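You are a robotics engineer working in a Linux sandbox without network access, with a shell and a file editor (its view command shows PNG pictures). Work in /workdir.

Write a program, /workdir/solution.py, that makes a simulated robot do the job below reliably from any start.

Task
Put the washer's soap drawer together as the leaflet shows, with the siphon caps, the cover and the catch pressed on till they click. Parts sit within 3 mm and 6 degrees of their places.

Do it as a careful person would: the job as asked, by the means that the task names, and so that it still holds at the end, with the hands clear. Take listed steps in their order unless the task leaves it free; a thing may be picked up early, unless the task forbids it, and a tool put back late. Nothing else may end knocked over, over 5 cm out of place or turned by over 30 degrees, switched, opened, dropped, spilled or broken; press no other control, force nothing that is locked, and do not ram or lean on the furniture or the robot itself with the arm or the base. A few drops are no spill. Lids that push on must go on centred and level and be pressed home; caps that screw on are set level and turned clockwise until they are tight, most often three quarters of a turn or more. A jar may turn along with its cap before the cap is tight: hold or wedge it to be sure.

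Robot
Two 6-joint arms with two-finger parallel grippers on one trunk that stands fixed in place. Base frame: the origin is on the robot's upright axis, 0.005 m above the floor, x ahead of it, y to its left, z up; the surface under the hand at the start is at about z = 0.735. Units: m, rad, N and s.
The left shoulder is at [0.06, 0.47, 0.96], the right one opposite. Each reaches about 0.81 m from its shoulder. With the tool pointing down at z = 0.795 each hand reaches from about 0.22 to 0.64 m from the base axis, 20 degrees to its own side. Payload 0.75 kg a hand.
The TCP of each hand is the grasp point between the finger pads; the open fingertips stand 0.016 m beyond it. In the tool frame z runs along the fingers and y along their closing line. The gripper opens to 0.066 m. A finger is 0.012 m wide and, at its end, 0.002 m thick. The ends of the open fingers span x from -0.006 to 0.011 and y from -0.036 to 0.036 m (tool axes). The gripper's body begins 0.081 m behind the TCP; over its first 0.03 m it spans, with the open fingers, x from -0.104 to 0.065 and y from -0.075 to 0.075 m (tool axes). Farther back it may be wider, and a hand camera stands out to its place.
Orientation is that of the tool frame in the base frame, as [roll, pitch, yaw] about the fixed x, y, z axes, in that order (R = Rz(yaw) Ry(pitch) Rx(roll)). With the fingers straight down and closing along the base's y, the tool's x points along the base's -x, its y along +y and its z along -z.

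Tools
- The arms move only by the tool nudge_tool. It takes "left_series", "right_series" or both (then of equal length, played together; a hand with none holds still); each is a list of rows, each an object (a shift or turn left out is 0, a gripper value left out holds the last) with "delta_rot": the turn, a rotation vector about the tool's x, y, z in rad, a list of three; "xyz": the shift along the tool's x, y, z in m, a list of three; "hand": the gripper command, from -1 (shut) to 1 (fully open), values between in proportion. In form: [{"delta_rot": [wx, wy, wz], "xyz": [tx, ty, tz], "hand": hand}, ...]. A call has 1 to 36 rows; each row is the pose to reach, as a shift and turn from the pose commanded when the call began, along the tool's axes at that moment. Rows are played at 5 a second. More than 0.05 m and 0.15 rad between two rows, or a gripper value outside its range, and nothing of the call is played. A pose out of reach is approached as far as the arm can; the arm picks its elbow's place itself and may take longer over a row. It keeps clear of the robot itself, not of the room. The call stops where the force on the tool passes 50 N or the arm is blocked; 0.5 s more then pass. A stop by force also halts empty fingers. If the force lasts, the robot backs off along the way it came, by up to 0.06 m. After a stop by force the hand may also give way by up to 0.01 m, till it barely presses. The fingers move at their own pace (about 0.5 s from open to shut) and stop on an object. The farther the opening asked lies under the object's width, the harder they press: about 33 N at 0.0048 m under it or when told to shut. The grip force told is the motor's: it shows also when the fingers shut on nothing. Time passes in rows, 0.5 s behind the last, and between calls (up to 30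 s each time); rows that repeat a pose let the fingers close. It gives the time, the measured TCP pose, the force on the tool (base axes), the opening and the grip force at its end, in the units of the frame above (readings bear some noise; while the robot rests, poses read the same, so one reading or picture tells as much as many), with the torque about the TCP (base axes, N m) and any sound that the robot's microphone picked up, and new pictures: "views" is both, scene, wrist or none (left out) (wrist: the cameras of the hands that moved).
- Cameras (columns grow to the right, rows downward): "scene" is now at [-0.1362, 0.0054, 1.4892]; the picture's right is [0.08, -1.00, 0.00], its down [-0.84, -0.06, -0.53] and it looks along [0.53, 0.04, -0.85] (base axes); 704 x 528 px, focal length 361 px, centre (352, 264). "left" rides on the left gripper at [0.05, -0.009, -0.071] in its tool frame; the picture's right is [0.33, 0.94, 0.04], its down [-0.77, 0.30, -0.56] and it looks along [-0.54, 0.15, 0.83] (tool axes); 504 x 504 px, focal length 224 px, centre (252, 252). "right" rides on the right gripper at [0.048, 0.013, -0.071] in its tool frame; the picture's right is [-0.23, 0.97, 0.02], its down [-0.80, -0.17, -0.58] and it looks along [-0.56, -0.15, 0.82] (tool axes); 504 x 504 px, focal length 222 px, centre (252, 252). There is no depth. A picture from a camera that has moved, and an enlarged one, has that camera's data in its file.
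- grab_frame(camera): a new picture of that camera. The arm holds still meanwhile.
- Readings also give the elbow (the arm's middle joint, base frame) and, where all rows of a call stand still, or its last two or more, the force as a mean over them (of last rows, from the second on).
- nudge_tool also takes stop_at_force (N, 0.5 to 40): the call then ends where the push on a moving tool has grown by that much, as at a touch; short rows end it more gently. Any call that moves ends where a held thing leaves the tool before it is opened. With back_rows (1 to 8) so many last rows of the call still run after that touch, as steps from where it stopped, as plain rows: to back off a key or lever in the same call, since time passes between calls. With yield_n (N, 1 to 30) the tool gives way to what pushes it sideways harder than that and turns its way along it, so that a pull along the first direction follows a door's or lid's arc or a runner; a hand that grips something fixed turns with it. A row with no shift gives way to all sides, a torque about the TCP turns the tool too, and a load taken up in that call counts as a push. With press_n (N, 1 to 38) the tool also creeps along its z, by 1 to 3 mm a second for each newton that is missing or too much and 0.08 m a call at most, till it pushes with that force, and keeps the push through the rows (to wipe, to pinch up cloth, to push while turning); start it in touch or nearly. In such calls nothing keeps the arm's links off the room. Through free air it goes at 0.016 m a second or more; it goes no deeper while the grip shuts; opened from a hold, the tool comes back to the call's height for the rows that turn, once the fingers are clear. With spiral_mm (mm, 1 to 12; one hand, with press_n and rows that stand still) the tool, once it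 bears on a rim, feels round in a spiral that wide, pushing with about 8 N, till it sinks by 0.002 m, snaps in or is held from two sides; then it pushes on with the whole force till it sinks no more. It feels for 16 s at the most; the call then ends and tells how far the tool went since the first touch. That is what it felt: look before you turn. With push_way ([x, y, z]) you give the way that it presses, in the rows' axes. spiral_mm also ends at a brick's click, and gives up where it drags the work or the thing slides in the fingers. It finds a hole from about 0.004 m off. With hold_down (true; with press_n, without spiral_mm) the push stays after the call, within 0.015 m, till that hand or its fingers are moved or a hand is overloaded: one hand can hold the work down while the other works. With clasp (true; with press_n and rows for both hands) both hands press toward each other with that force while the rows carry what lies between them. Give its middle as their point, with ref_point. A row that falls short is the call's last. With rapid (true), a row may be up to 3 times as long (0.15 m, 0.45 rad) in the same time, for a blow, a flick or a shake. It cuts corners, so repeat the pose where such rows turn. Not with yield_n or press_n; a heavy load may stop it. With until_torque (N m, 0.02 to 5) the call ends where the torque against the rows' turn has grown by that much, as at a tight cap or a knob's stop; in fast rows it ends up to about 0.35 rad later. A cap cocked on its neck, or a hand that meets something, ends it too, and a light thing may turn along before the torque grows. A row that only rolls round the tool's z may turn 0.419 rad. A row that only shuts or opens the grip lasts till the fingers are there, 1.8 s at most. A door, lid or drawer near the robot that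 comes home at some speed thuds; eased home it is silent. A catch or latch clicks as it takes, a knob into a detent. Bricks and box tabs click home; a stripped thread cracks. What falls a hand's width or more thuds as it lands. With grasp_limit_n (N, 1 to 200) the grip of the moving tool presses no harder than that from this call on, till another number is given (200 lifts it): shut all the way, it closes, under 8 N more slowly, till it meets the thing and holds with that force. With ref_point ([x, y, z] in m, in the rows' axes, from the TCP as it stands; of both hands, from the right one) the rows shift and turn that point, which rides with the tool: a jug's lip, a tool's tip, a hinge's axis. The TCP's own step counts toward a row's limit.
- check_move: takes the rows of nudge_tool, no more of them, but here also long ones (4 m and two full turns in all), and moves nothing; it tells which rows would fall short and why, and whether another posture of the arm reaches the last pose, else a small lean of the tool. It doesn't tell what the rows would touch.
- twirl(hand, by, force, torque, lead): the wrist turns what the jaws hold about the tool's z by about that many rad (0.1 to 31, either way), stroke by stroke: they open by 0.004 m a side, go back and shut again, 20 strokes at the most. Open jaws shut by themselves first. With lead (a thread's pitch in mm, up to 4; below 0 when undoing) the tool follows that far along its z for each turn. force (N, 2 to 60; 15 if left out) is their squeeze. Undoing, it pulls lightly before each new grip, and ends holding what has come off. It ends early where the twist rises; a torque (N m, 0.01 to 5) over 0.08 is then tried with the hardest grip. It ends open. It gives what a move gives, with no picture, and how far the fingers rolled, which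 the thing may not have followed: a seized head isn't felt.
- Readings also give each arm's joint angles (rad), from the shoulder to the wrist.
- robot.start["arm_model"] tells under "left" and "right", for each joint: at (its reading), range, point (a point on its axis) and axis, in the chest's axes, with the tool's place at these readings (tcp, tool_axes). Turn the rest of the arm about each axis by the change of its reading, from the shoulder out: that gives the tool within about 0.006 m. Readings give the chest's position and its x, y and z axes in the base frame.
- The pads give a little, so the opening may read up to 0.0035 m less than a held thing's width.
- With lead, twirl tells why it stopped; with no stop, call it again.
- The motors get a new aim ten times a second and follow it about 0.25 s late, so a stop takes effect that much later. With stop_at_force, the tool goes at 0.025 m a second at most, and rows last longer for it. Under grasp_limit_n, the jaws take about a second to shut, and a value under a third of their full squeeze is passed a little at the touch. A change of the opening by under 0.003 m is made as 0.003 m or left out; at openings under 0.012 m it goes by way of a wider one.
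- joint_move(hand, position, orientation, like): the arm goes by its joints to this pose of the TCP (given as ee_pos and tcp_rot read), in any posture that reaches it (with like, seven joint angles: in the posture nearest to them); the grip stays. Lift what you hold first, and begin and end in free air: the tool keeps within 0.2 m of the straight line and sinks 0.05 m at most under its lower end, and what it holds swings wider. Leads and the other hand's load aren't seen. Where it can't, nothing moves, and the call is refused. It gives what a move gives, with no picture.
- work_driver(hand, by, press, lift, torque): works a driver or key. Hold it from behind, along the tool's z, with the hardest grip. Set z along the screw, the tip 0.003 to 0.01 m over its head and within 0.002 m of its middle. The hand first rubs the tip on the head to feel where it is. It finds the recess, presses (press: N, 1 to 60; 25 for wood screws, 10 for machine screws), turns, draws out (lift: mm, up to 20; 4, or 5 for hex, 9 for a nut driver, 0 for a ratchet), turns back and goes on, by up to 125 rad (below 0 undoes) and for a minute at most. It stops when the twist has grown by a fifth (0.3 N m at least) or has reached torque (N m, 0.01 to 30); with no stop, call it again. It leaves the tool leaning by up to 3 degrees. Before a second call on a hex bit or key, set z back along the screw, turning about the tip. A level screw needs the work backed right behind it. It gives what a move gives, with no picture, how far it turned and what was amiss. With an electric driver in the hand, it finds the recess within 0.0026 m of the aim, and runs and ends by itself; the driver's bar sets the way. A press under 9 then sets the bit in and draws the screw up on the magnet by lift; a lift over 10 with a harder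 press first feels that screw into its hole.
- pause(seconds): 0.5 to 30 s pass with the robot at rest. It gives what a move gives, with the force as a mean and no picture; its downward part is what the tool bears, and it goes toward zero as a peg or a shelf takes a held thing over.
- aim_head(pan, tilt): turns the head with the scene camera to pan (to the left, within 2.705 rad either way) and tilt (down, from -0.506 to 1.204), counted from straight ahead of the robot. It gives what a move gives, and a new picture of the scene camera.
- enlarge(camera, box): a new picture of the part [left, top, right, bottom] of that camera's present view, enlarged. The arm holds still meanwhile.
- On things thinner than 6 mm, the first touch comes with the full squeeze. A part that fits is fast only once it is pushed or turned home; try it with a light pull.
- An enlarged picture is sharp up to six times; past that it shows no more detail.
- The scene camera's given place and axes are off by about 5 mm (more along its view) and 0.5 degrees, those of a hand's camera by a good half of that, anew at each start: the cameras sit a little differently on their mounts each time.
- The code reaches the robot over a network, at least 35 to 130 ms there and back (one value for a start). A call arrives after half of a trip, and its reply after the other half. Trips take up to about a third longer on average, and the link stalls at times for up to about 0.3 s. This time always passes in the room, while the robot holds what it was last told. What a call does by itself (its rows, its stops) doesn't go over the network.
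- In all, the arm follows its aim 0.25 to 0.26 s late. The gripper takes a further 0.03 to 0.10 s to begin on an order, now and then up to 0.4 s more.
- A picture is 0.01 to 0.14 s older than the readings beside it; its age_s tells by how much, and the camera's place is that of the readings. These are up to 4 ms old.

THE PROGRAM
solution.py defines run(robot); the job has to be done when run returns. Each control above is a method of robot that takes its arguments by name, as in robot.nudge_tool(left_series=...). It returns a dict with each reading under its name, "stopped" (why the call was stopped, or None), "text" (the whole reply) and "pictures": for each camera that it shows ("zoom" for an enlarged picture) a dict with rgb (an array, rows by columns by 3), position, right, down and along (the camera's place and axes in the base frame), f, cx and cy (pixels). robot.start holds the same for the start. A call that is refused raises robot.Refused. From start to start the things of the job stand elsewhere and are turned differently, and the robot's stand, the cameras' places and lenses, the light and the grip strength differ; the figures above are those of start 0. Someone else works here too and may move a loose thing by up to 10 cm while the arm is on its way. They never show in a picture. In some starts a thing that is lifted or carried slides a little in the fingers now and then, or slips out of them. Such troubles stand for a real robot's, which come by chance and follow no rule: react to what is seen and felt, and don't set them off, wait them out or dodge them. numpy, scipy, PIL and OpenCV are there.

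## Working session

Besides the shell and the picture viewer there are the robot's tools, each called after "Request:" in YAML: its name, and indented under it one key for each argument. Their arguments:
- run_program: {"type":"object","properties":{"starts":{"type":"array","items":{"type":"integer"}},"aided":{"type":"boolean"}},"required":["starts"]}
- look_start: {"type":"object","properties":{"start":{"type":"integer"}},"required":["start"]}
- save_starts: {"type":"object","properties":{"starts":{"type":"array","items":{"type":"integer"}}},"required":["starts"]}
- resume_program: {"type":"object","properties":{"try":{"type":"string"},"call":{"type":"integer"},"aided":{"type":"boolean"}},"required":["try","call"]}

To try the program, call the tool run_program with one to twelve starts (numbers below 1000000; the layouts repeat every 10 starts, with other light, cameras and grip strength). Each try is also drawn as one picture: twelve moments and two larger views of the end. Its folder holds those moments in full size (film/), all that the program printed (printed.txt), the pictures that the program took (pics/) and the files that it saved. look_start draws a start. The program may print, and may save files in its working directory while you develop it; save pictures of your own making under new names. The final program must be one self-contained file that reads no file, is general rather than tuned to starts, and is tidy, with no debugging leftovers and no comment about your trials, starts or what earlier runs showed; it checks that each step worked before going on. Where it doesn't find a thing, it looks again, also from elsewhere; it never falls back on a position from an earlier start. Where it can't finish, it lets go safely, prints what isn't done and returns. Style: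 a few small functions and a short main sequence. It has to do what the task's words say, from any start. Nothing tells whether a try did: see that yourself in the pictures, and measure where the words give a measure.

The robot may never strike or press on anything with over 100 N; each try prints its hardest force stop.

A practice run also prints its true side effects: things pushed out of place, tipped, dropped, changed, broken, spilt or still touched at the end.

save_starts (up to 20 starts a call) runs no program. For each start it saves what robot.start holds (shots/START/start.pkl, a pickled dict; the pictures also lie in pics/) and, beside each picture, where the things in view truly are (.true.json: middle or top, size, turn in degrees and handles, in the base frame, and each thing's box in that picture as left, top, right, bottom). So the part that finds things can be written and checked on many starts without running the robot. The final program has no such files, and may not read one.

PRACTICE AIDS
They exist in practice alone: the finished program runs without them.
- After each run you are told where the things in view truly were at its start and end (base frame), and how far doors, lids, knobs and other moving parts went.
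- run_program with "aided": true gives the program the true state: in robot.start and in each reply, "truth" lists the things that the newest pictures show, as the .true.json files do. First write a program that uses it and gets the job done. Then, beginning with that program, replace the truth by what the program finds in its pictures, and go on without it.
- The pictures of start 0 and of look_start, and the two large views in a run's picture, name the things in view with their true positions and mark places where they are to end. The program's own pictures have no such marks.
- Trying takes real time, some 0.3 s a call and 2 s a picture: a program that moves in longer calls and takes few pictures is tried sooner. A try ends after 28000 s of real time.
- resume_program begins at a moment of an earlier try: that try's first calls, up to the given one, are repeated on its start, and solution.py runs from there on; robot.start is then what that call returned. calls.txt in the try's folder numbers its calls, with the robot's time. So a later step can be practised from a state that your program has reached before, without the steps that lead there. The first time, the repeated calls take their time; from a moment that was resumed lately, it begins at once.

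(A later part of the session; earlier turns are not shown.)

```bash
cd /workdir && wc src/*.py && cat dev/mk.sh dev/debug.py dev/main.py
```

```text
  213  1153  8661 src/a_geom.py
  157  1363  9350 src/b_parts.py
  165  1133  9112 src/c_fit.py
  185  1066  8972 src/d_arm.py
  113   657  5273 src/e_cell.py
  229  1644 12971 src/f_see.py
  226  1725 13277 src/g_plan.py
  138   824  6317 src/h_handle.py
  181  1190  8816 src/i_seat.py
   61   210  1883 src/j_main.py
 1668 10965 84632 total
cd /workdir; cat src/*.py dev/debug.py ${1:-dev/main.py} > solution.py; python3 -c "import ast;ast.parse(open('solution.py').read())" && echo built

# ---- development only
import time, pickle, traceback, os
np.set_printoptions(precision=2, suppress=True, linewidth=220)
OUT = open('out.txt', 'w'); DBG = dict(n=0, calls=0, truth={}, t0=time.time(), cell=None, clock=0)
_print = print
def print(*a):
    _print(f"[{DBG['calls']}]", *a, file=OUT, flush=True)
    if a not in DBG.setdefault('said', []): _print(*a); DBG['said'].append(a)
def log(*a): _print(f"[{DBG['calls']}]", *[f'{x:.3g}' if isinstance(x, (float, np.floating)) else x for x in a], file=OUT, flush=True)
NAMES = {'shell': 'soap drawer shell', 'cover': 'softener cover', 'gate': 'liquid gate', 'comb': 'powder comb', 'front': 'drawer front', 'catch': 'drawer catch', 'board': 'slotted board', 'rear cap': 'siphon cap', 'front cap': 'siphon cap', 'leaflet': 'leaflet'}
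def truth_err(part, T):
    ts = DBG['truth'].get(NAMES.get(part.name))
    if not ts: return ''
    m = apply(T, part.shape.middle); t = min(ts, key=lambda t: norm(m - t['centre']))
    return f"err{((m - t['centre']) / MM).round().astype(int)} yaw {np.arctan2(T[1,0],T[0,0])/DEG:.0f}/{t['yaw']:.0f} tilt {np.arccos(np.clip(T[2,2],-1,1))/DEG:.0f}/{t['tilt']}"
def note(what, part, pic, fit, *more):
    if fit is None: return log(what, part.name if part else '', *more)
    DBG['n'] += 1; os.makedirs('n', exist_ok=True); ims = []
    for m in fit.matches:
        im = m.pic.rgb.copy(); J, off, w = m.pull(fit.T, np.zeros(3), 1)
        for u, o, ww in zip(m.pic.project(apply(fit.T, m.points)), off, w):
            cv2.circle(im, tuple((u * 16).astype(int).tolist()), 12, (0, 220, 0) if ww > .25 and abs(o) < 1.2 else (255, 0, 0), -1, cv2.LINE_AA, 4)
        cv2.putText(im, f"{DBG['n']} {what} {part.name if part else ''} {fit.score:.2f}", (4, 20), 0, .7, (255, 0, 255), 2); ims.append(im[..., ::-1])
    DBG.setdefault('notes', []).append(dict(what=what, part=part and part.name, T=fit.T, score=fit.score, jpg=[cv2.imencode('.jpg', i)[1] for i in ims], hands=[(a.T, a.opening, a.mount) for a in DBG['cell'].arms], world={p.name: p.T for p in DBG['cell'].standing()}, fitted=[p.name for p in DBG['cell'].shell.fitted], scale=DBG['cell'].shell.shape.high[0] / .083, table=DBG['cell'].table,
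        pics=[dict(jpg=cv2.imencode('.jpg', m.pic.rgb, [1, 97, cv2.IMWRITE_JPEG_SAMPLING_FACTOR, cv2.IMWRITE_JPEG_SAMPLING_FACTOR_444])[1], f=m.pic.f, cx=m.pic.centre[0] + .5, cy=m.pic.centre[1] + .5, T=m.pic.T) for m in fit.matches]))
    log(f"#{DBG['n']}", what, part.name if part else '', f'{fit.score:.2f}/{sum(len(m.points) for m in fit.matches)}', truth_err(part, fit.T) if part else '', *more)
def state(cell, arm, part):
    D = inv(cell.shell.T @ part.seat) @ (arm.T @ arm.hold if arm.load else part.T); D = D @ min(part.twins, key=lambda W: norm(turn_of(D @ W)))
    out = [np.r_[D[:3, 3] / MM, (turn_of(D) if len(part.twins) < 5 else swing(Z, D[:3, 2])) / DEG].round(1), arm.force]
    if DBG['truth'].get(NAMES[part.name]):
        s = DBG['truth']['soap drawer shell'][0]; t = min(DBG['truth'][NAMES[part.name]], key=lambda t: norm(np.array(t['centre']) - apply(cell.shell.T @ part.seat, part.shape.middle)))
        out += ['TRUE', ((turned(Z, -s['yaw'] * DEG)[:3, :3] @ (np.array(t['centre']) - s['centre']) - apply(part.seat, part.shape.middle) + Z * cell.shell.shape.high[2] * 30 / 62) / MM).round(1)]
    return out
class Spy:
    def __init__(s, robot): s.robot, s.start, s.Refused = robot, robot.start, robot.Refused; s.keep(robot.start)
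    def keep(s, r):
        DBG['clock'] = r.get('clock', DBG['clock']); DBG['last'] = {**DBG.get('last', {}), **{k: v for k, v in r.items() if k != 'pictures'}}
        t = r.get('truth') or []
        if isinstance(t, dict): t = t.get('things', [])
        for n in {x['name'] for x in t}: DBG['truth'][n] = [x for x in t if x['name'] == n]
        odd = [l for l in r['text'].split('\n') if l and not l.startswith(('left', 'right', 'chest', 'clock', 'head', 'stops so', 'stopped')) and 'picture' not in l and l != 'taken' and 'times; it' not in l]
        if odd or r.get('stopped'): log('TOLD', odd, r.get('stopped'))
    def __getattr__(s, name):
        def call(**k):
            DBG['calls'] += 1; r = getattr(s.robot, name)(**k); s.keep(r); return r
        return call
_Cell = Cell
class Cell(_Cell):
    def __init__(s, robot): super().__init__(robot); DBG['cell'] = s
_follow = Arm.follow
def follow(s, path, free=True):
    l0, q0, g0 = s.lead, s.reading, s.goal; told = _follow(s, path, False)
    DBG.setdefault('moves', []).append((s.name, free, len(path), l0, s.lead, q0, g0, s.goal, s.reading))
    if free: s.relax()
    return told
Arm.follow = follow
_advance = advance
def advance(cell, part):
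    if not any(a.load for a in cell.arms):
        DBG.setdefault('states', {})[DBG['calls']] = pickle.dumps(dict(scale=cell.shell.shape.high[0] / .083, table=cell.table, fitted=[p.name for p in cell.shell.fitted],
            parts={p.name: {k: getattr(p, k) for k in ('T', 'last_seen', 'snapped', 'done', 'presses')} for p in cell.things}, arms=[{k: getattr(a, k) for k in ('offsets', 'mount', 'lead', 'aim', 'goal', 'grip')} for a in cell.arms]))
        pickle.dump(DBG['states'], open('states.pkl', 'wb')); log('STEP', part.name)
    return _advance(cell, part)
def restore(cell, run, call):
    s = pickle.loads(pickle.load(open(f'/workdir/runs/{run}/states.pkl', 'rb'))[call]); cell.size_parts(s['scale']); cell.table = s['table']
    for p in cell.things: p.__dict__.update(s['parts'][p.name])
    cell.shell.fitted = [p for p in cell.loose if p.name in s['fitted']]
    for a, d in zip(cell.arms, s['arms']): a.__dict__.update(d)
    return True
def resumed(run_name, call, fn=None):
    def go(robot):
        global prepare, advance
        DBG['calls'] = call; robot.start['pictures'] = {n: robot.grab_frame(camera=n)['pictures'][n] for n in ('left', 'right')}
        prepare = lambda cell: restore(cell, run_name, call); adv = advance; advance = lambda cell, part: part.done or adv(cell, part)
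        if fn: cell = Cell(robot); prepare(cell); return fn(cell)
        _run(robot)
    return guarded(go)
_run = run
def guarded(fn):
    def run(robot):
        try: fn(Spy(robot))
        except Exception: log(traceback.format_exc()); _print('CRASH', traceback.format_exc()[-300:])
        finally:
            pickle.dump(DBG.get('notes', []), open('notes.pkl', 'wb')); pickle.dump(DBG.get('moves', []), open('moves.pkl', 'wb')); log('end', f"real {time.time() - DBG['t0']:.0f} cpu {time.process_time():.0f} clock {DBG['clock']}")
    return run
run = guarded(run)
```

```bash
cd /workdir && cat src/a_geom.py src/b_parts.py src/c_fit.py
```

```text
"""Assembles the washer's soap drawer with two arms, guided by the hand cameras.

Parts are found by colour and measured by fitting their edges. Each is taken by a hand that
can seat it (laid down and taken anew where need be), steered in while both cameras watch,
pressed home and checked.
"""
import collections
import contextlib
import functools
import itertools
import re

import cv2
import numpy as np
from scipy.optimize import least_squares
from scipy.spatial import ConvexHull
from scipy.spatial.transform import Rotation

MM, DEG = 0.001, np.pi / 180
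X, Y, Z = np.eye(3)
inv, norm = np.linalg.inv, np.linalg.norm
DICE = np.random.default_rng(0)


class Setback(Exception):
    """A step did not work out; it may be tried again."""


# ---------------------------------------------------------------- geometry

def unit(v):
    return v / (norm(v, axis=-1, keepdims=True) + 1e-12)


def dots(a, b):
    return np.einsum('...i,...i', a, b)


def shifted(places):
    """4 x 4 poses from one or many shifts."""
    T = np.tile(np.eye(4), np.shape(places)[:-1] + (1, 1))
    T[..., :3, 3] = places
    return T


def turned(axis, angles):
    """4 x 4 poses from one or many turns about an axis."""
    K = np.zeros((4, 4))
    K[:3, :3] = np.cross(np.eye(3), axis)
    angles = np.asarray(angles, float)[..., None, None]
    return np.eye(4) + np.sin(angles) * K + (1 - np.cos(angles)) * (K @ K)


def pose(place, turn):
    """A pose from a place and a rotation vector."""
    return shifted(place) @ turned(unit(np.asarray(turn, float)), norm(turn))


def about(point, turn):
    return pose(point, turn) @ shifted(-point)


def turn_of(T):
    return Rotation.from_matrix(T[..., :3, :3]).as_rotvec()


def apply(T, points):
    return np.asarray(points) @ T[:3, :3].T + T[:3, 3]


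def chains(*links):
    """Every product of one pose from each of the lists."""
    return functools.reduce(lambda a, b: (a.reshape(-1, 1, 4, 4) @ b).reshape(-1, 4, 4), map(np.asarray, links))


def spins(count):
    return turned(Z, np.arange(count) * 2 * np.pi / count)


def swing(a, b):
    """The shortest rotation vector that takes direction a to direction b."""
    return unit(np.cross(a, b)) * np.arccos(np.clip(unit(a) @ unit(b), -1, 1))


def line(a, b, step):
    """Poses on the straight way from a to b, about a step apart."""
    shift, turn = b[:3, 3] - a[:3, 3], turn_of(inv(a) @ b)
    count = int(np.ceil(max(norm(shift), 0.2 * norm(turn), 1e-6) / step))
    return [shifted(shift * t) @ a @ pose((0, 0, 0), turn * t) for t in np.arange(1, count + 1) / count]


def cheapest(costs, extra, tries=400):
    """The index with the least cost plus extra(index), which is only worked out where it could win."""
    best, least = None, np.inf
    for index in np.argsort(costs)[:tries]:
        if costs[index] >= least:
            break
        total = costs[index] + extra(index)
        if total < least:
            best, least = index, total
    return best, least


class Solid:
    """A convex body: the hull of its corners, grown by a rounding radius."""

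    def __init__(self, corners, radius):
        self.corners, self.radius = corners, radius
        hull = ConvexHull(corners)
        planes = np.unique(hull.equations.round(7), axis=0)
        self.normals, self.offsets = planes[:, :3], planes[:, 3] - radius
        self.edges = []
        for i, neighbours in enumerate(hull.neighbors):
            for j in neighbours[neighbours > i]:
                n1, n2 = hull.equations[i, :3], hull.equations[j, :3]
                if n1 @ n2 < 0.9999:
                    a, b = corners[list(set(hull.simplices[i]) & set(hull.simplices[j]))]
                    self.edges.append((a, b, n1, n2))

    def beads(self, step):
        """Rows of point, tangent, the two faces' normals and radius, strung along the edges."""
        return np.array([[*(a + (b - a) * t), *tangent, *n1, *n2, self.radius]
                         for a, b, n1, n2 in self.edges
                         for n, tangent in [(max(1, round(norm(b - a) / step)), unit(b - a))]
                         for t in (np.arange(n) + 0.5) / n])

    def distance(self, points):
        return (points @ self.normals.T + self.offsets).max(axis=-1)

    def crossing(self, eye, points):
        """Where each ray from the eye enters the body (1 at its point, inf if it misses)."""
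        rate = (points - eye) @ self.normals.T + 1e-12
        t = -(self.normals @ eye + self.offsets) / rate
        enter, leave = np.where(rate < 0, t, 0).max(axis=1), np.where(rate > 0, t, np.inf).min(axis=1)
        return np.where(enter < leave, enter, np.inf)


def hull(corners, radius=0.0):
    return np.array(list(corners), float), radius


def box(xs, ys, zs, radius=0.0):
    return hull(itertools.product(*[(min(s) + radius, max(s) - radius) for s in (xs, ys, zs)]), radius)


def rod(x, y, r, zs, radius=0.0, sides=20):
    return hull([(x + (r - radius) * np.cos(a), y + (r - radius) * np.sin(a), z)
                 for a in np.arange(sides) * 2 * np.pi / sides for z in (zs[0] + radius, zs[1] - radius)], radius)


class Shape:
    """A union of hulls (in mm, times a scale), with points strung along the edges that a camera can see."""

    def __init__(self, hulls, step, scale=1.0, holes=()):
        self.solids, holes = ([Solid(c * scale * MM, r * scale * MM) for c, r in group] for group in (hulls, holes))
        self.step, rows = step * MM, []
        for solid in self.solids:
            beads = solid.beads(step * MM)
            skin = beads[:, :3] + solid.radius * unit(beads[:, 6:9] + beads[:, 9:12])
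            gaps = [other.distance(skin) for other in self.solids if other is not solid]
            rows.append(beads[np.min(gaps, axis=0) > 0.05 * MM] if gaps else beads)
        for hole in holes:
            beads = hole.beads(step * MM)
            beads[:, [6, 7, 9, 10]] *= -1
            rows.append(beads[np.maximum(beads[:, 8], beads[:, 11]) > 0.9])
        self.points, self.tangents, self.n1, self.n2, self.radii = np.split(np.vstack(rows), [3, 6, 9, 12], axis=1)
        self.skin = self.points + self.radii * unit(self.n1 + self.n2)
        self.corners = np.vstack([solid.corners for solid in self.solids])
        self.low = np.min([s.corners.min(axis=0) - s.radius for s in self.solids], axis=0)
        self.high = np.max([s.corners.max(axis=0) + s.radius for s in self.solids], axis=0)
        self.middle, self.reach = (self.low + self.high) / 2, norm(self.high - self.low) / 2
        size = self.high - self.low
        self.lengthwise, self.slender = np.eye(3)[size.argmax()], size.max() > 1.5 * np.median(size)

    def foot(self, T):
        """The height of the lowest point at one or many poses."""
        return T[..., 2, 3] + np.min([(T[..., 2, :3] @ s.corners.T).min(axis=-1) - s.radius
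                                      for s in self.solids], axis=0)

    def gap(self, points, limit):
        """The least distance to the points, up to a limit."""
        points = points[((points > self.low - limit) & (points < self.high + limit)).all(axis=1)]
        return min(s.distance(points).min(initial=limit) for s in self.solids) if len(points) else limit

    def crossing(self, eye, points):
        return np.min([s.crossing(eye, points) for s in self.solids], axis=0)

    def edges_from(self, eye):
        """Visible edge points, their tangents and outward directions, and which lie on the outline."""
        f1, f2 = (dots(n, eye - self.points) > self.radii[:, 0] for n in (self.n1, self.n2))
        crease = f1 & f2 & (dots(self.n1, self.n2) < 0.5) & (self.radii[:, 0] == 0)
        keep = (f1 != f2) | crease
        points, tangents, radii = self.points[keep], self.tangents[keep], self.radii[keep]
        ridge = unit(self.n1 + self.n2)[keep]
        out = unit(np.cross(tangents, eye - points))
        out *= np.sign(dots(out, ridge) + 1e-9)[:, None]
        points = points + radii * out
        lift = out * 0.75 * radii + ridge * 0.1 * MM
        seen = self.crossing(eye, points + lift) > 1
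        outline = np.isinf(self.crossing(eye, (points + lift + out * 0.5 * MM)[seen])) & ~crease[keep][seen]
        return points[seen], tangents[seen], out[seen], outline


def clearance(bodies, others, limit):
    """The least gap between two lists of (shape, pose), up to a limit."""
    least = limit
    for (a, Ta), (b, Tb) in itertools.product(bodies, others):
        if norm(apply(Ta, a.middle) - apply(Tb, b.middle)) < a.reach + b.reach + limit and least > -2 * MM:
            T = inv(Tb) @ Ta
            least = min(least, b.gap(apply(T, a.skin), limit), a.gap(apply(inv(T), b.skin), limit))
    return least


# ---------------------------------------------------------------- the parts (sizes in mm, at scale 1)

# hue (degrees), saturation and value ranges; and the ways in which the colour differs from what lies around it
COLOURS = {'blue': ((197, 240), (0.4, 1), (0.12, 1), [(-0.7, 0, 0.7)]),
           'teal': ((130, 193), (0.25, 1), (0.1, 1), [(-0.7, 0.7, 0)]),
           'orange': ((4, 52), (0.6, 1), (0.3, 1), [(1, 0, -1), (1, -1, 0), (0.5, 0.5, 0)]),
           'wood': ((14, 66), (0.18, 0.7), (0.35, 1), [(0.3, 0.7, 0)]),
           'grey': ((0, 360), (0, 0.48), (0.08, 0.82), [(-1.3, 0, 1.3), (-0.3, -0.3, -0.2), (0, 0, 0.6)]),
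           'white': ((0, 360), (0, 0.38), (0.28, 1), [(0, 0.5, 0.5)]),
           'black': ((0, 360), (0, 1), (0, 0.25), [(-0.6, -0.6, -0.5)])}
UPRIGHT, BOTH = np.eye(4)[None], (1, -1)
FLAT, ON_END, UPENDED = turned(X, [np.pi / 2]), turned(Y, [np.pi / 2]), turned(X, [np.pi])
LEANS, ALL_ROUND = range(-45, 46, 15), range(-180, 180, 15)
SOFTENER_X, MAIN_X = 39.25, -34.25                      # the middles of the shell's two sides


class Part:
    """A thing on the table: its looks, how it can rest and be gripped, and where it belongs on the shell."""

    def __init__(self, name, colour, shape, scale, rests=(UPRIGHT,), twins=1, grasps=(), seat=None,
                 entry=0, travel=0, clicks=False, tippy=False, likenesses=UPRIGHT):
        self.name, self.colour, self.shape, self.clicks = name, colour, shape, clicks
        self.rests = np.array([shifted(-Z * shape.foot(R)) @ R for R in np.vstack(rests) @ shifted(-shape.middle)])
        self.lays = self.rests[tippy:]                  # the rests in which it may be laid down
        self.twins = spins(twins)                       # the turns that leave it looking the same
        self.likenesses = likenesses                    # and those that it could be mistaken for
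        if grasps:
            self.grasps, self.widths, self.grasp_costs, self.seat_costs = map(np.array, zip(*grasps))
            self.grasps[:, :3, 3] *= scale * MM
            self.widths, self.grasp_costs = self.widths * scale * MM, self.grasp_costs.astype(float)
        self.top = shape.skin[shape.skin[:, 2] > shape.high[2] - MM].mean(axis=0) * [1, 1, 0] + shape.high * Z
        self.seat = None if seat is None else shifted(np.array(seat) * scale * MM)
        self.entry, self.travel = entry * scale * MM, travel * scale * MM  # first touch above the seat; how far to guide it
        self.T, self.last_seen, self.fitted = None, None, []
        self.snapped, self.presses, self.done = False, 0, False

    @property
    def middle(self):
        return apply(self.T, self.shape.middle)

    @property
    def body(self):
        return self.shape, self.T

    def fittings(self, T):
        """The bodies of the parts seated on this one, were it at a pose."""
        return [(part.shape, T @ part.seat) for part in self.fitted]

    def covers(self, place, margin=0.0):
        """Whether a place lies over the part's ground plan."""
        return self.T is not None and (abs(apply(inv(self.T), place)) < self.shape.high + margin)[:2].all()

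    def levelled(self, T):
        """The pose, made level if it is close to one of the ways to rest; and whether it is."""
        ups = chains(self.rests, spins(360) if len(self.twins) > 2 else self.twins)[:, 2, :3] @ T[:3, :3].T
        turn = swing(ups[ups[:, 2].argmax()], Z)
        level = norm(turn) * self.shape.reach < 2.5 * MM
        return about(apply(T, self.shape.middle), turn * level) @ T, level

    def forget(self):
        self.T, self.last_seen = None, self.middle

    def lost(self, why):
        """Forgets the part's place, so that it is sought anew; returns the setback to raise."""
        self.forget()
        return Setback(f'the {self.name} {why}')


def pinches(point, across, width, angles, depth=0, cost=0.0, seat_cost=np.inf):
    """Grasps that close along an axis, with the hand swung about that axis and the tips a depth past the point."""
    toward = -Y if across is Z else -Z
    square = np.eye(4)
    square[:3, :3] = np.array([np.cross(across, toward), across, toward]).T
    return [(shifted(point) @ turned(across, angle * DEG) @ square @ flip @ shifted(Z * depth), width, cost, seat_cost)
            for angle in angles for flip in spins(2)]


def shell_part(scale):
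    walls = [box((-74, 74), (-109, 109), (0.2, 3)), box((5, 74), (-1.5, 1.5), (1, 60)), box((-75, 75), (107, 110), (0, 60)),
             *(box((x - 1.5, x + 1.5), (-109, 109), (0, 60)) for x in (-73.5, 5, 73.5))]
    flange = hull((s * x, y, z) for s in BOTH for x, z in ((83, 0), (83, 55), (80, 60)) for y in (-110, -107))
    posts = [rod(SOFTENER_X, s * 52, 4.5, (1, 40), 1.8, 12) for s in BOTH]
    ribs = [box((MAIN_X + s * 11.8, MAIN_X + s * 14.8), (103, 113), (40, 62)) for s in BOTH]
    guides = [hull((x, at + s * y, z) for x in xs for y, z in ((1.9, 1), (5, 1), (5, 58), (4, 58), (1.9, 54)))
              for at in (-30, 52) for xs in ((-74, -67), (-1.5, 5)) for s in BOTH]
    grasps = (pinches((5, 23, 44), X, 3, LEANS[2:5]) + pinches((5, 80, 44), X, 3, LEANS[2:5], cost=1)
              + pinches((5, -70, 44), X, 3, LEANS[1:6], cost=1) + pinches((-73.5, 10, 42), X, 3, LEANS[1:6], cost=2)
              + pinches((73.5, -50, 42), X, 3, LEANS[1:6], cost=3) + pinches((73.5, 50, 42), X, 3, LEANS[1:6], cost=3)
              + pinches((-34, -108.5, 43), Y, 3, LEANS[1:6], cost=2) + pinches((39, 108.5, 44), Y, 3, LEANS[1:6], cost=2))
    return Part('shell', 'white', Shape([*walls, flange, *posts, *ribs, *guides], 3, scale), scale, grasps=grasps)


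def cap_part(scale, name, y):
    shape = Shape([rod(0, 0, 9, (0, 44), 1, 40), rod(0, 0, 13, (43, 46), 0.5, 40)], 1.5, scale)
    by_head = pinches((0, 0, 44.5), Y, 26, range(0, 61, 15), 5, seat_cost=0)[1::2]  # so that the camera sees the stem
    grasps = (by_head + pinches((0, 0, 44.5), Y, 26, range(15, 136, 15), 5, 1)
              + pinches((0, 0, 24), Y, 18, range(75, 136, 15), 3) + pinches((0, 0, 23), Z, 46, [0], 3, 3))
    return Part(name, 'blue', shape, scale, (turned(Y, [-84.6 * DEG]), UPRIGHT, UPENDED), 24, grasps,
                (SOFTENER_X, y, 5), 35, 20, True)


def cover_part(scale):
    lips = [box((s * 30, s * 32.2), (e * 3, e * 97), (0, 8.5)) for s in BOTH for e in BOTH]
    shape = Shape([box((-35.75, 35.75), (-100, 100), (8, 10)), box((-6, 6), (-27.7, 27.7), (8.2, 26), 1.8), *lips],
                  3, scale, [rod(0, s * 75, 14, (8, 10), 0, 32) for s in BOTH])
    return Part('cover', 'blue', shape, scale, twins=2, grasps=pinches((0, 0, 17), X, 12, LEANS, 2, seat_cost=0),
                seat=(SOFTENER_X, 0, 52), entry=8, travel=3.5, clicks=True)


def blade(a, b, top):
    return hull((x, y, z) for x, z in ((a + 2, 0), (a, 4), (a, top), (b, top), (b, 4), (b - 2, 0)) for y in (-1.5, 1.5))


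def divider_part(scale, name, colour, plates, y):
    shape = Shape([*plates, box((-14, 14), (-4, 4), (54, 72), 1.2)], 1.5, scale)
    grasps = (pinches((0, 0, 63), X, 28, LEANS, 3, seat_cost=0) + pinches((0, 0, 62), Y, 8, LEANS, 3, seat_cost=8)
              + pinches((0, 0, 62), X, 28, range(-90, 91, 15), -1, 2, 2))
    return Part(name, colour, shape, scale, (UPRIGHT, turned(X, [87.4 * DEG])), 2, grasps, (MAIN_X, y, 3), 55, 53,
                tippy=True)


def catch_part(scale):
    legs = [box((-11, 11), (s * 2, s * 6.5), (0, 14), 0.65) for s in BOTH]
    grasps = (pinches((0, 0, 20), Y, 13, ALL_ROUND, 3, seat_cost=0) + pinches((0, 0, 18), X, 22, ALL_ROUND, 1, seat_cost=8)
              + pinches((0, 0, 14), Z, 28, ALL_ROUND, 1, 1))
    return Part('catch', 'orange', Shape([box((-11, 11), (-6.5, 6.5), (14, 28), 1.95), *legs], 0.8, scale), scale,
                (FLAT, UPRIGHT, ON_END, UPENDED), 2, grasps, (MAIN_X, 108.5, 46), 16, 7.5, True)


def front_part(scale):
    frame = [box((-87.6, 87.6), (-3, 8), (60, 64)), *(box((s * 83.8, s * 87.6), (-3, 8), (0, 61)) for s in BOTH),
             *(box((s * 76.6, s * 85), (4.5, 8), (0, 61)) for s in BOTH)]
    return Part('front', 'white', Shape([box((-100, 100), (-18, 0), (0, 82), 2.6), *frame], 3, scale), scale,
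                grasps=pinches((0, -9, 72), Y, 18, LEANS, 2, seat_cost=0), seat=(0, -110.6, 0), entry=60, travel=58,
                likenesses=[about(-Y * 9 * scale * MM, Z * turn) for turn in (0, np.pi)])


def board_part(scale):
    rails = [box((-85, 5), (y + s * 2.3, y + s * 8.9), (8, 26), 1) for y in (-30, 30) for s in BOTH]
    pegs = [rod(60, y, 4, (8, 24), 0.8, 12) for y in (-32, 32)]
    return Part('board', 'wood', Shape([box((-95, 95), (-60, 60), (0, 10), 1.5), *rails, *pegs], 3, scale), scale)


def leaflet_part():
    stand = hull((x, y, z) for x, z in ((0, 0), (104, 285), (207, 0)) for y in (-222, 222))
    return Part('leaflet', 'white', Shape([stand], 6), 1)


def loose_parts(scale):
    """The parts that go on the shell, in the leaflet's order."""
    teeth = [blade(a, b, 36.5) for a, b in ((-37, -24), (-19.5, -13.5), (-8.5, -2.5), (2.5, 8.5), (13.5, 19.5), (24, 37))]
    return [cap_part(scale, 'rear cap', 52), cap_part(scale, 'front cap', -52), cover_part(scale),
            divider_part(scale, 'comb', 'grey', [box((-37, 37), (-1.5, 1.5), (36, 54)), *teeth], -30),
            divider_part(scale, 'gate', 'teal', [blade(-37, 37, 54)], 52),
            catch_part(scale), front_part(scale)]


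# ---------------------------------------------------------------- fitting shapes to pictures

def camera_pose(raw):
    return pose(raw['position'], turn_of(np.array([raw['right'], raw['down'], raw['along']]).T))


class Picture:
    """A picture with its lens, the camera's pose T, and the bodies that ride along in front of the camera."""

    def __init__(self, raw, T, riders=()):
        self.rgb, self.f, self.centre = np.asarray(raw['rgb']), raw['f'], np.array([raw['cx'], raw['cy']]) - 0.5
        self.T, self.riders, self.size = T, riders, np.array(self.rgb.shape[1::-1])
        self.smooth = cv2.GaussianBlur(self.rgb.astype(np.float32), (0, 0), 0.7)

    @property
    def eye(self):
        return self.T[:3, 3]

    @property
    def fingers(self):
        return [(shape, self.T @ T) for shape, T in self.riders]

    def project(self, points):
        local = (points - self.eye) @ self.T[:3, :3]
        return self.centre + self.f * local[..., :2] / np.maximum(local[..., 2:], 1e-3)

    def on_level(self, pixels, z):
        flat = (np.asarray(pixels) - self.centre) / self.f
        rays = np.concatenate([flat, np.ones_like(flat[..., :1])], axis=-1) @ self.T[:3, :3].T
        return self.eye + rays * (z - self.eye[2]) / np.minimum(rays[..., 2:], -1e-3)

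    def shows(self, points, screens=()):
        """Which points lie in the picture and not behind the fingers or one of the (shape, pose) screens."""
        pixels = self.project(points)
        seen = ((pixels > 3) & (pixels < self.size - 4)).all(axis=1)
        rays = unit(points - self.eye)
        for shape, T in [*self.fingers, *screens]:
            near = seen & (norm(np.cross(rays, apply(T, shape.middle) - self.eye), axis=1) < shape.reach)
            if near.any():
                seen[near] = shape.crossing(apply(inv(T), self.eye), apply(inv(T), points[near] - rays[near] * MM)) > 1
        return seen

    def colours(self, pixels):
        return cv2.remap(self.smooth, pixels.astype(np.float32), None, cv2.INTER_LINEAR,
                         borderMode=cv2.BORDER_REPLICATE)

    def coloured(self, colour):
        """Which pixels have a colour. Those that are near the table's are told from it by comparison."""
        low, high = np.array(COLOURS[colour][:3]).T
        hsv = cv2.cvtColor(self.smooth / 256, cv2.COLOR_RGB2HSV)
        shown = ((hsv >= low) & (hsv <= high)).all(axis=2)
        hue, saturation, value = hsv.transpose(2, 0, 1)
        warmth, glow = saturation * np.cos((hue - 20) * DEG), saturation * value
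        warm = warmth[(warmth > 0.14) & (value > 0.2)]
        neutral = warmth < max(0.15, 0.64 * np.percentile(warm, 85) if warm.size else 0)
        table = ~neutral & (value > 0.2)
        if colour in ('grey', 'white'):
            shown &= neutral
        elif colour == 'wood' and table.any():
            shown &= self.smooth[..., 1] > 1.33 * np.median(self.smooth[table, 1])
        elif colour == 'orange' and table.any():
            shown &= saturation > min(0.86, np.median(saturation[table]) + 0.08)
            shown &= glow > min(0.5, 1.5 * np.median(glow[table]))
        return shown

    def silhouette(self, bodies, shrink=1):
        canvas = np.zeros(self.size[::-1] // shrink, np.uint8)
        for shape, T in bodies:
            for solid in shape.solids:
                corners = solid.corners + solid.radius * unit(solid.corners - solid.corners.mean(axis=0))
                pixels = np.clip((self.project(apply(T, corners)) + 0.5) / shrink - 0.5, -2000, 2000)
                cv2.fillConvexPoly(canvas, cv2.convexHull((pixels * 8).astype(np.int32)), 1, shift=3)
        return canvas


class EdgeMatch:
    """The picture's edges that lie within some pixels across each visible edge of a part."""

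    def __init__(self, pic, part, T, span, screens):
        points, tangents, out, outline = part.shape.edges_from(apply(inv(T), pic.eye))
        seen = np.flatnonzero(pic.shows(apply(T, points), [*screens, *part.fittings(T)]))
        seen = seen[np.argsort(~outline[seen], kind='stable')]
        spacing = 0.7 * part.shape.step * pic.f / norm(apply(T, part.shape.middle) - pic.eye)
        seen = seen[np.unique(pic.project(apply(T, points[seen])) // spacing @ [1, 1000], return_index=True)[1]]
        self.pic, self.points, outline = pic, points[seen], outline[seen]
        self.pixels = pic.project(apply(T, self.points))
        along = unit(pic.project(apply(T, self.points + tangents[seen] * 1e-4)) - self.pixels)
        self.across = along[:, ::-1] * [1, -1]
        outward = pic.project(apply(T, self.points + out[seen] * 1e-4)) - self.pixels
        self.across *= np.sign(dots(self.across, outward) + 1e-12)[:, None]
        steps = np.arange(-span - 2, span + 3.0)
        self.places = self.strength = np.zeros((0, 1))
        if not len(seen):
            return
        strip = self.pixels[:, None] + steps[:, None] * self.across[:, None]
        left, middle, right = (pic.colours(strip + k * along[:, None]) for k in (-1.5, 0, 1.5))
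        colour = (left + middle + right) / 3
        fall, sideways = (colour[:, :-2] - colour[:, 2:]) / 2, (left - right)[:, 1:-1] / 3
        tinted = (fall @ np.float32(COLOURS[part.colour][3]).T).max(axis=2)
        slope = np.where(outline[:, None], tinted, norm(fall, axis=2) * 0.58)
        a, b, c = slope[:, :-2], slope[:, 1:-1], slope[:, 2:]
        peak = (b > a) & (b >= c) & (b > 1.5) & (norm(sideways, axis=2) < 0.5 * norm(fall, axis=2))[:, 1:-1]
        strength = np.where(peak, b / (abs(b) + 8), 0)
        places = steps[2:-2] + np.where(peak, 0.5 * (a - c) / np.minimum(a - 2 * b + c, -1e-6), 0)
        best = np.argsort(-strength, axis=1)[:, :5]
        self.places, self.strength = (np.take_along_axis(v, best, axis=1) for v in (places, strength))

    def pull(self, T, pivot, width):
        """Per edge point: how it moves with the pose, how far off the picture's edge is, and its weight."""
        points = apply(T, self.points)
        pixels = self.pic.project(points)
        off = self.places - dots(pixels - self.pixels, self.across)[:, None]
        weights = self.strength ** 2 * np.exp(-0.5 * (off / width) ** 2)
        total = weights.sum(axis=1)
        depth = (points - self.pic.eye) @ self.pic.T[:3, 2]
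        local = np.c_[self.pic.f * self.across, -dots(self.across, pixels - self.pic.centre)] / depth[:, None]
        shift = local @ self.pic.T[:3, :3].T
        return (np.c_[shift, np.cross(points - pivot, shift)],
                (weights * off).sum(axis=1) / (total + 1e-9), total / (total + 0.1))


class Fit:
    """Refines a part's pose by its edges, sought up to a span (m) away.

    The doubt is the first pose's spread: sideways and in height (mm), in tilt and in heading (degrees).
    A jolt, in units of the doubt, makes the search begin elsewhere.
    """

    def __init__(self, part, T, pics, doubt, span, screens=(), jolt=np.zeros(6)):
        spread = np.repeat(np.array(doubt) * [MM, MM, DEG, DEG], [2, 1, 2, 1])
        prior, moved = np.diag(spread ** -2.0), jolt * spread
        T = shifted(moved[:3]) @ about(apply(T, part.shape.middle), moved[3:]) @ T
        pivot = apply(T, part.shape.middle)
        zooms = np.array([pic.f / norm(pivot - pic.eye) for pic in pics])
        spans = np.minimum(span * zooms, 70)
        for stage in range(2 + int(np.log(max(spans.max() / 3, 1)) / np.log(1.5) + 0.5)):
            reaches = np.maximum(spans / 1.5 ** stage, 3).round()
            self.matches = [EdgeMatch(pic, part, T, reach, screens) for pic, reach in zip(pics, reaches)]
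            for share in (2, 2.5, 3):
                pulls = [match.pull(T, pivot, reach / share) for match, reach in zip(self.matches, reaches)]
                J, off, weight = map(np.concatenate, zip(*pulls))
                trust = weight / np.repeat(0.5 + reaches / share, [len(p[1]) for p in pulls]) ** 2
                trust *= min(1, 400 / reaches.max() / (len(off) + 1))
                step = np.linalg.solve((J.T * trust) @ J + prior, J.T @ (trust * off) - prior @ moved)
                T = shifted(step[:3]) @ about(pivot, step[3:]) @ T
                pivot, moved = pivot + step[:3], moved + step
        matched = (weight > 0.25) * np.exp(-0.5 * off ** 2)
        self.T, self.support, self.score = T, matched.sum(), matched.sum() / (len(off) + 15)
        if part.shape.slender:                          # the few edges at its ends count for a third
            ends = (unit(J[:, :3]) @ T[:3, :3] @ part.shape.lengthwise) ** 2
            self.score += (matched @ ends / (ends.sum() + 0.5) - self.score) / 3
        self.score -= 0.003 * moved @ prior @ moved


def best_fit(part, starts, pics, doubt, span, screens=(), tries=1, enough=1.0):
    """The best of some tries from each of the first poses; it stops at a fit that scores enough."""
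    fits = []
    for jolt in [np.zeros(6), *DICE.normal(0, 0.7, (tries - 1, 6))]:
        fits += [Fit(part, T, pics, doubt, span, screens, jolt) for T in starts]
        best = max(fits, key=lambda fit: fit.score)
        if best.score >= enough:
            break
    return best
```

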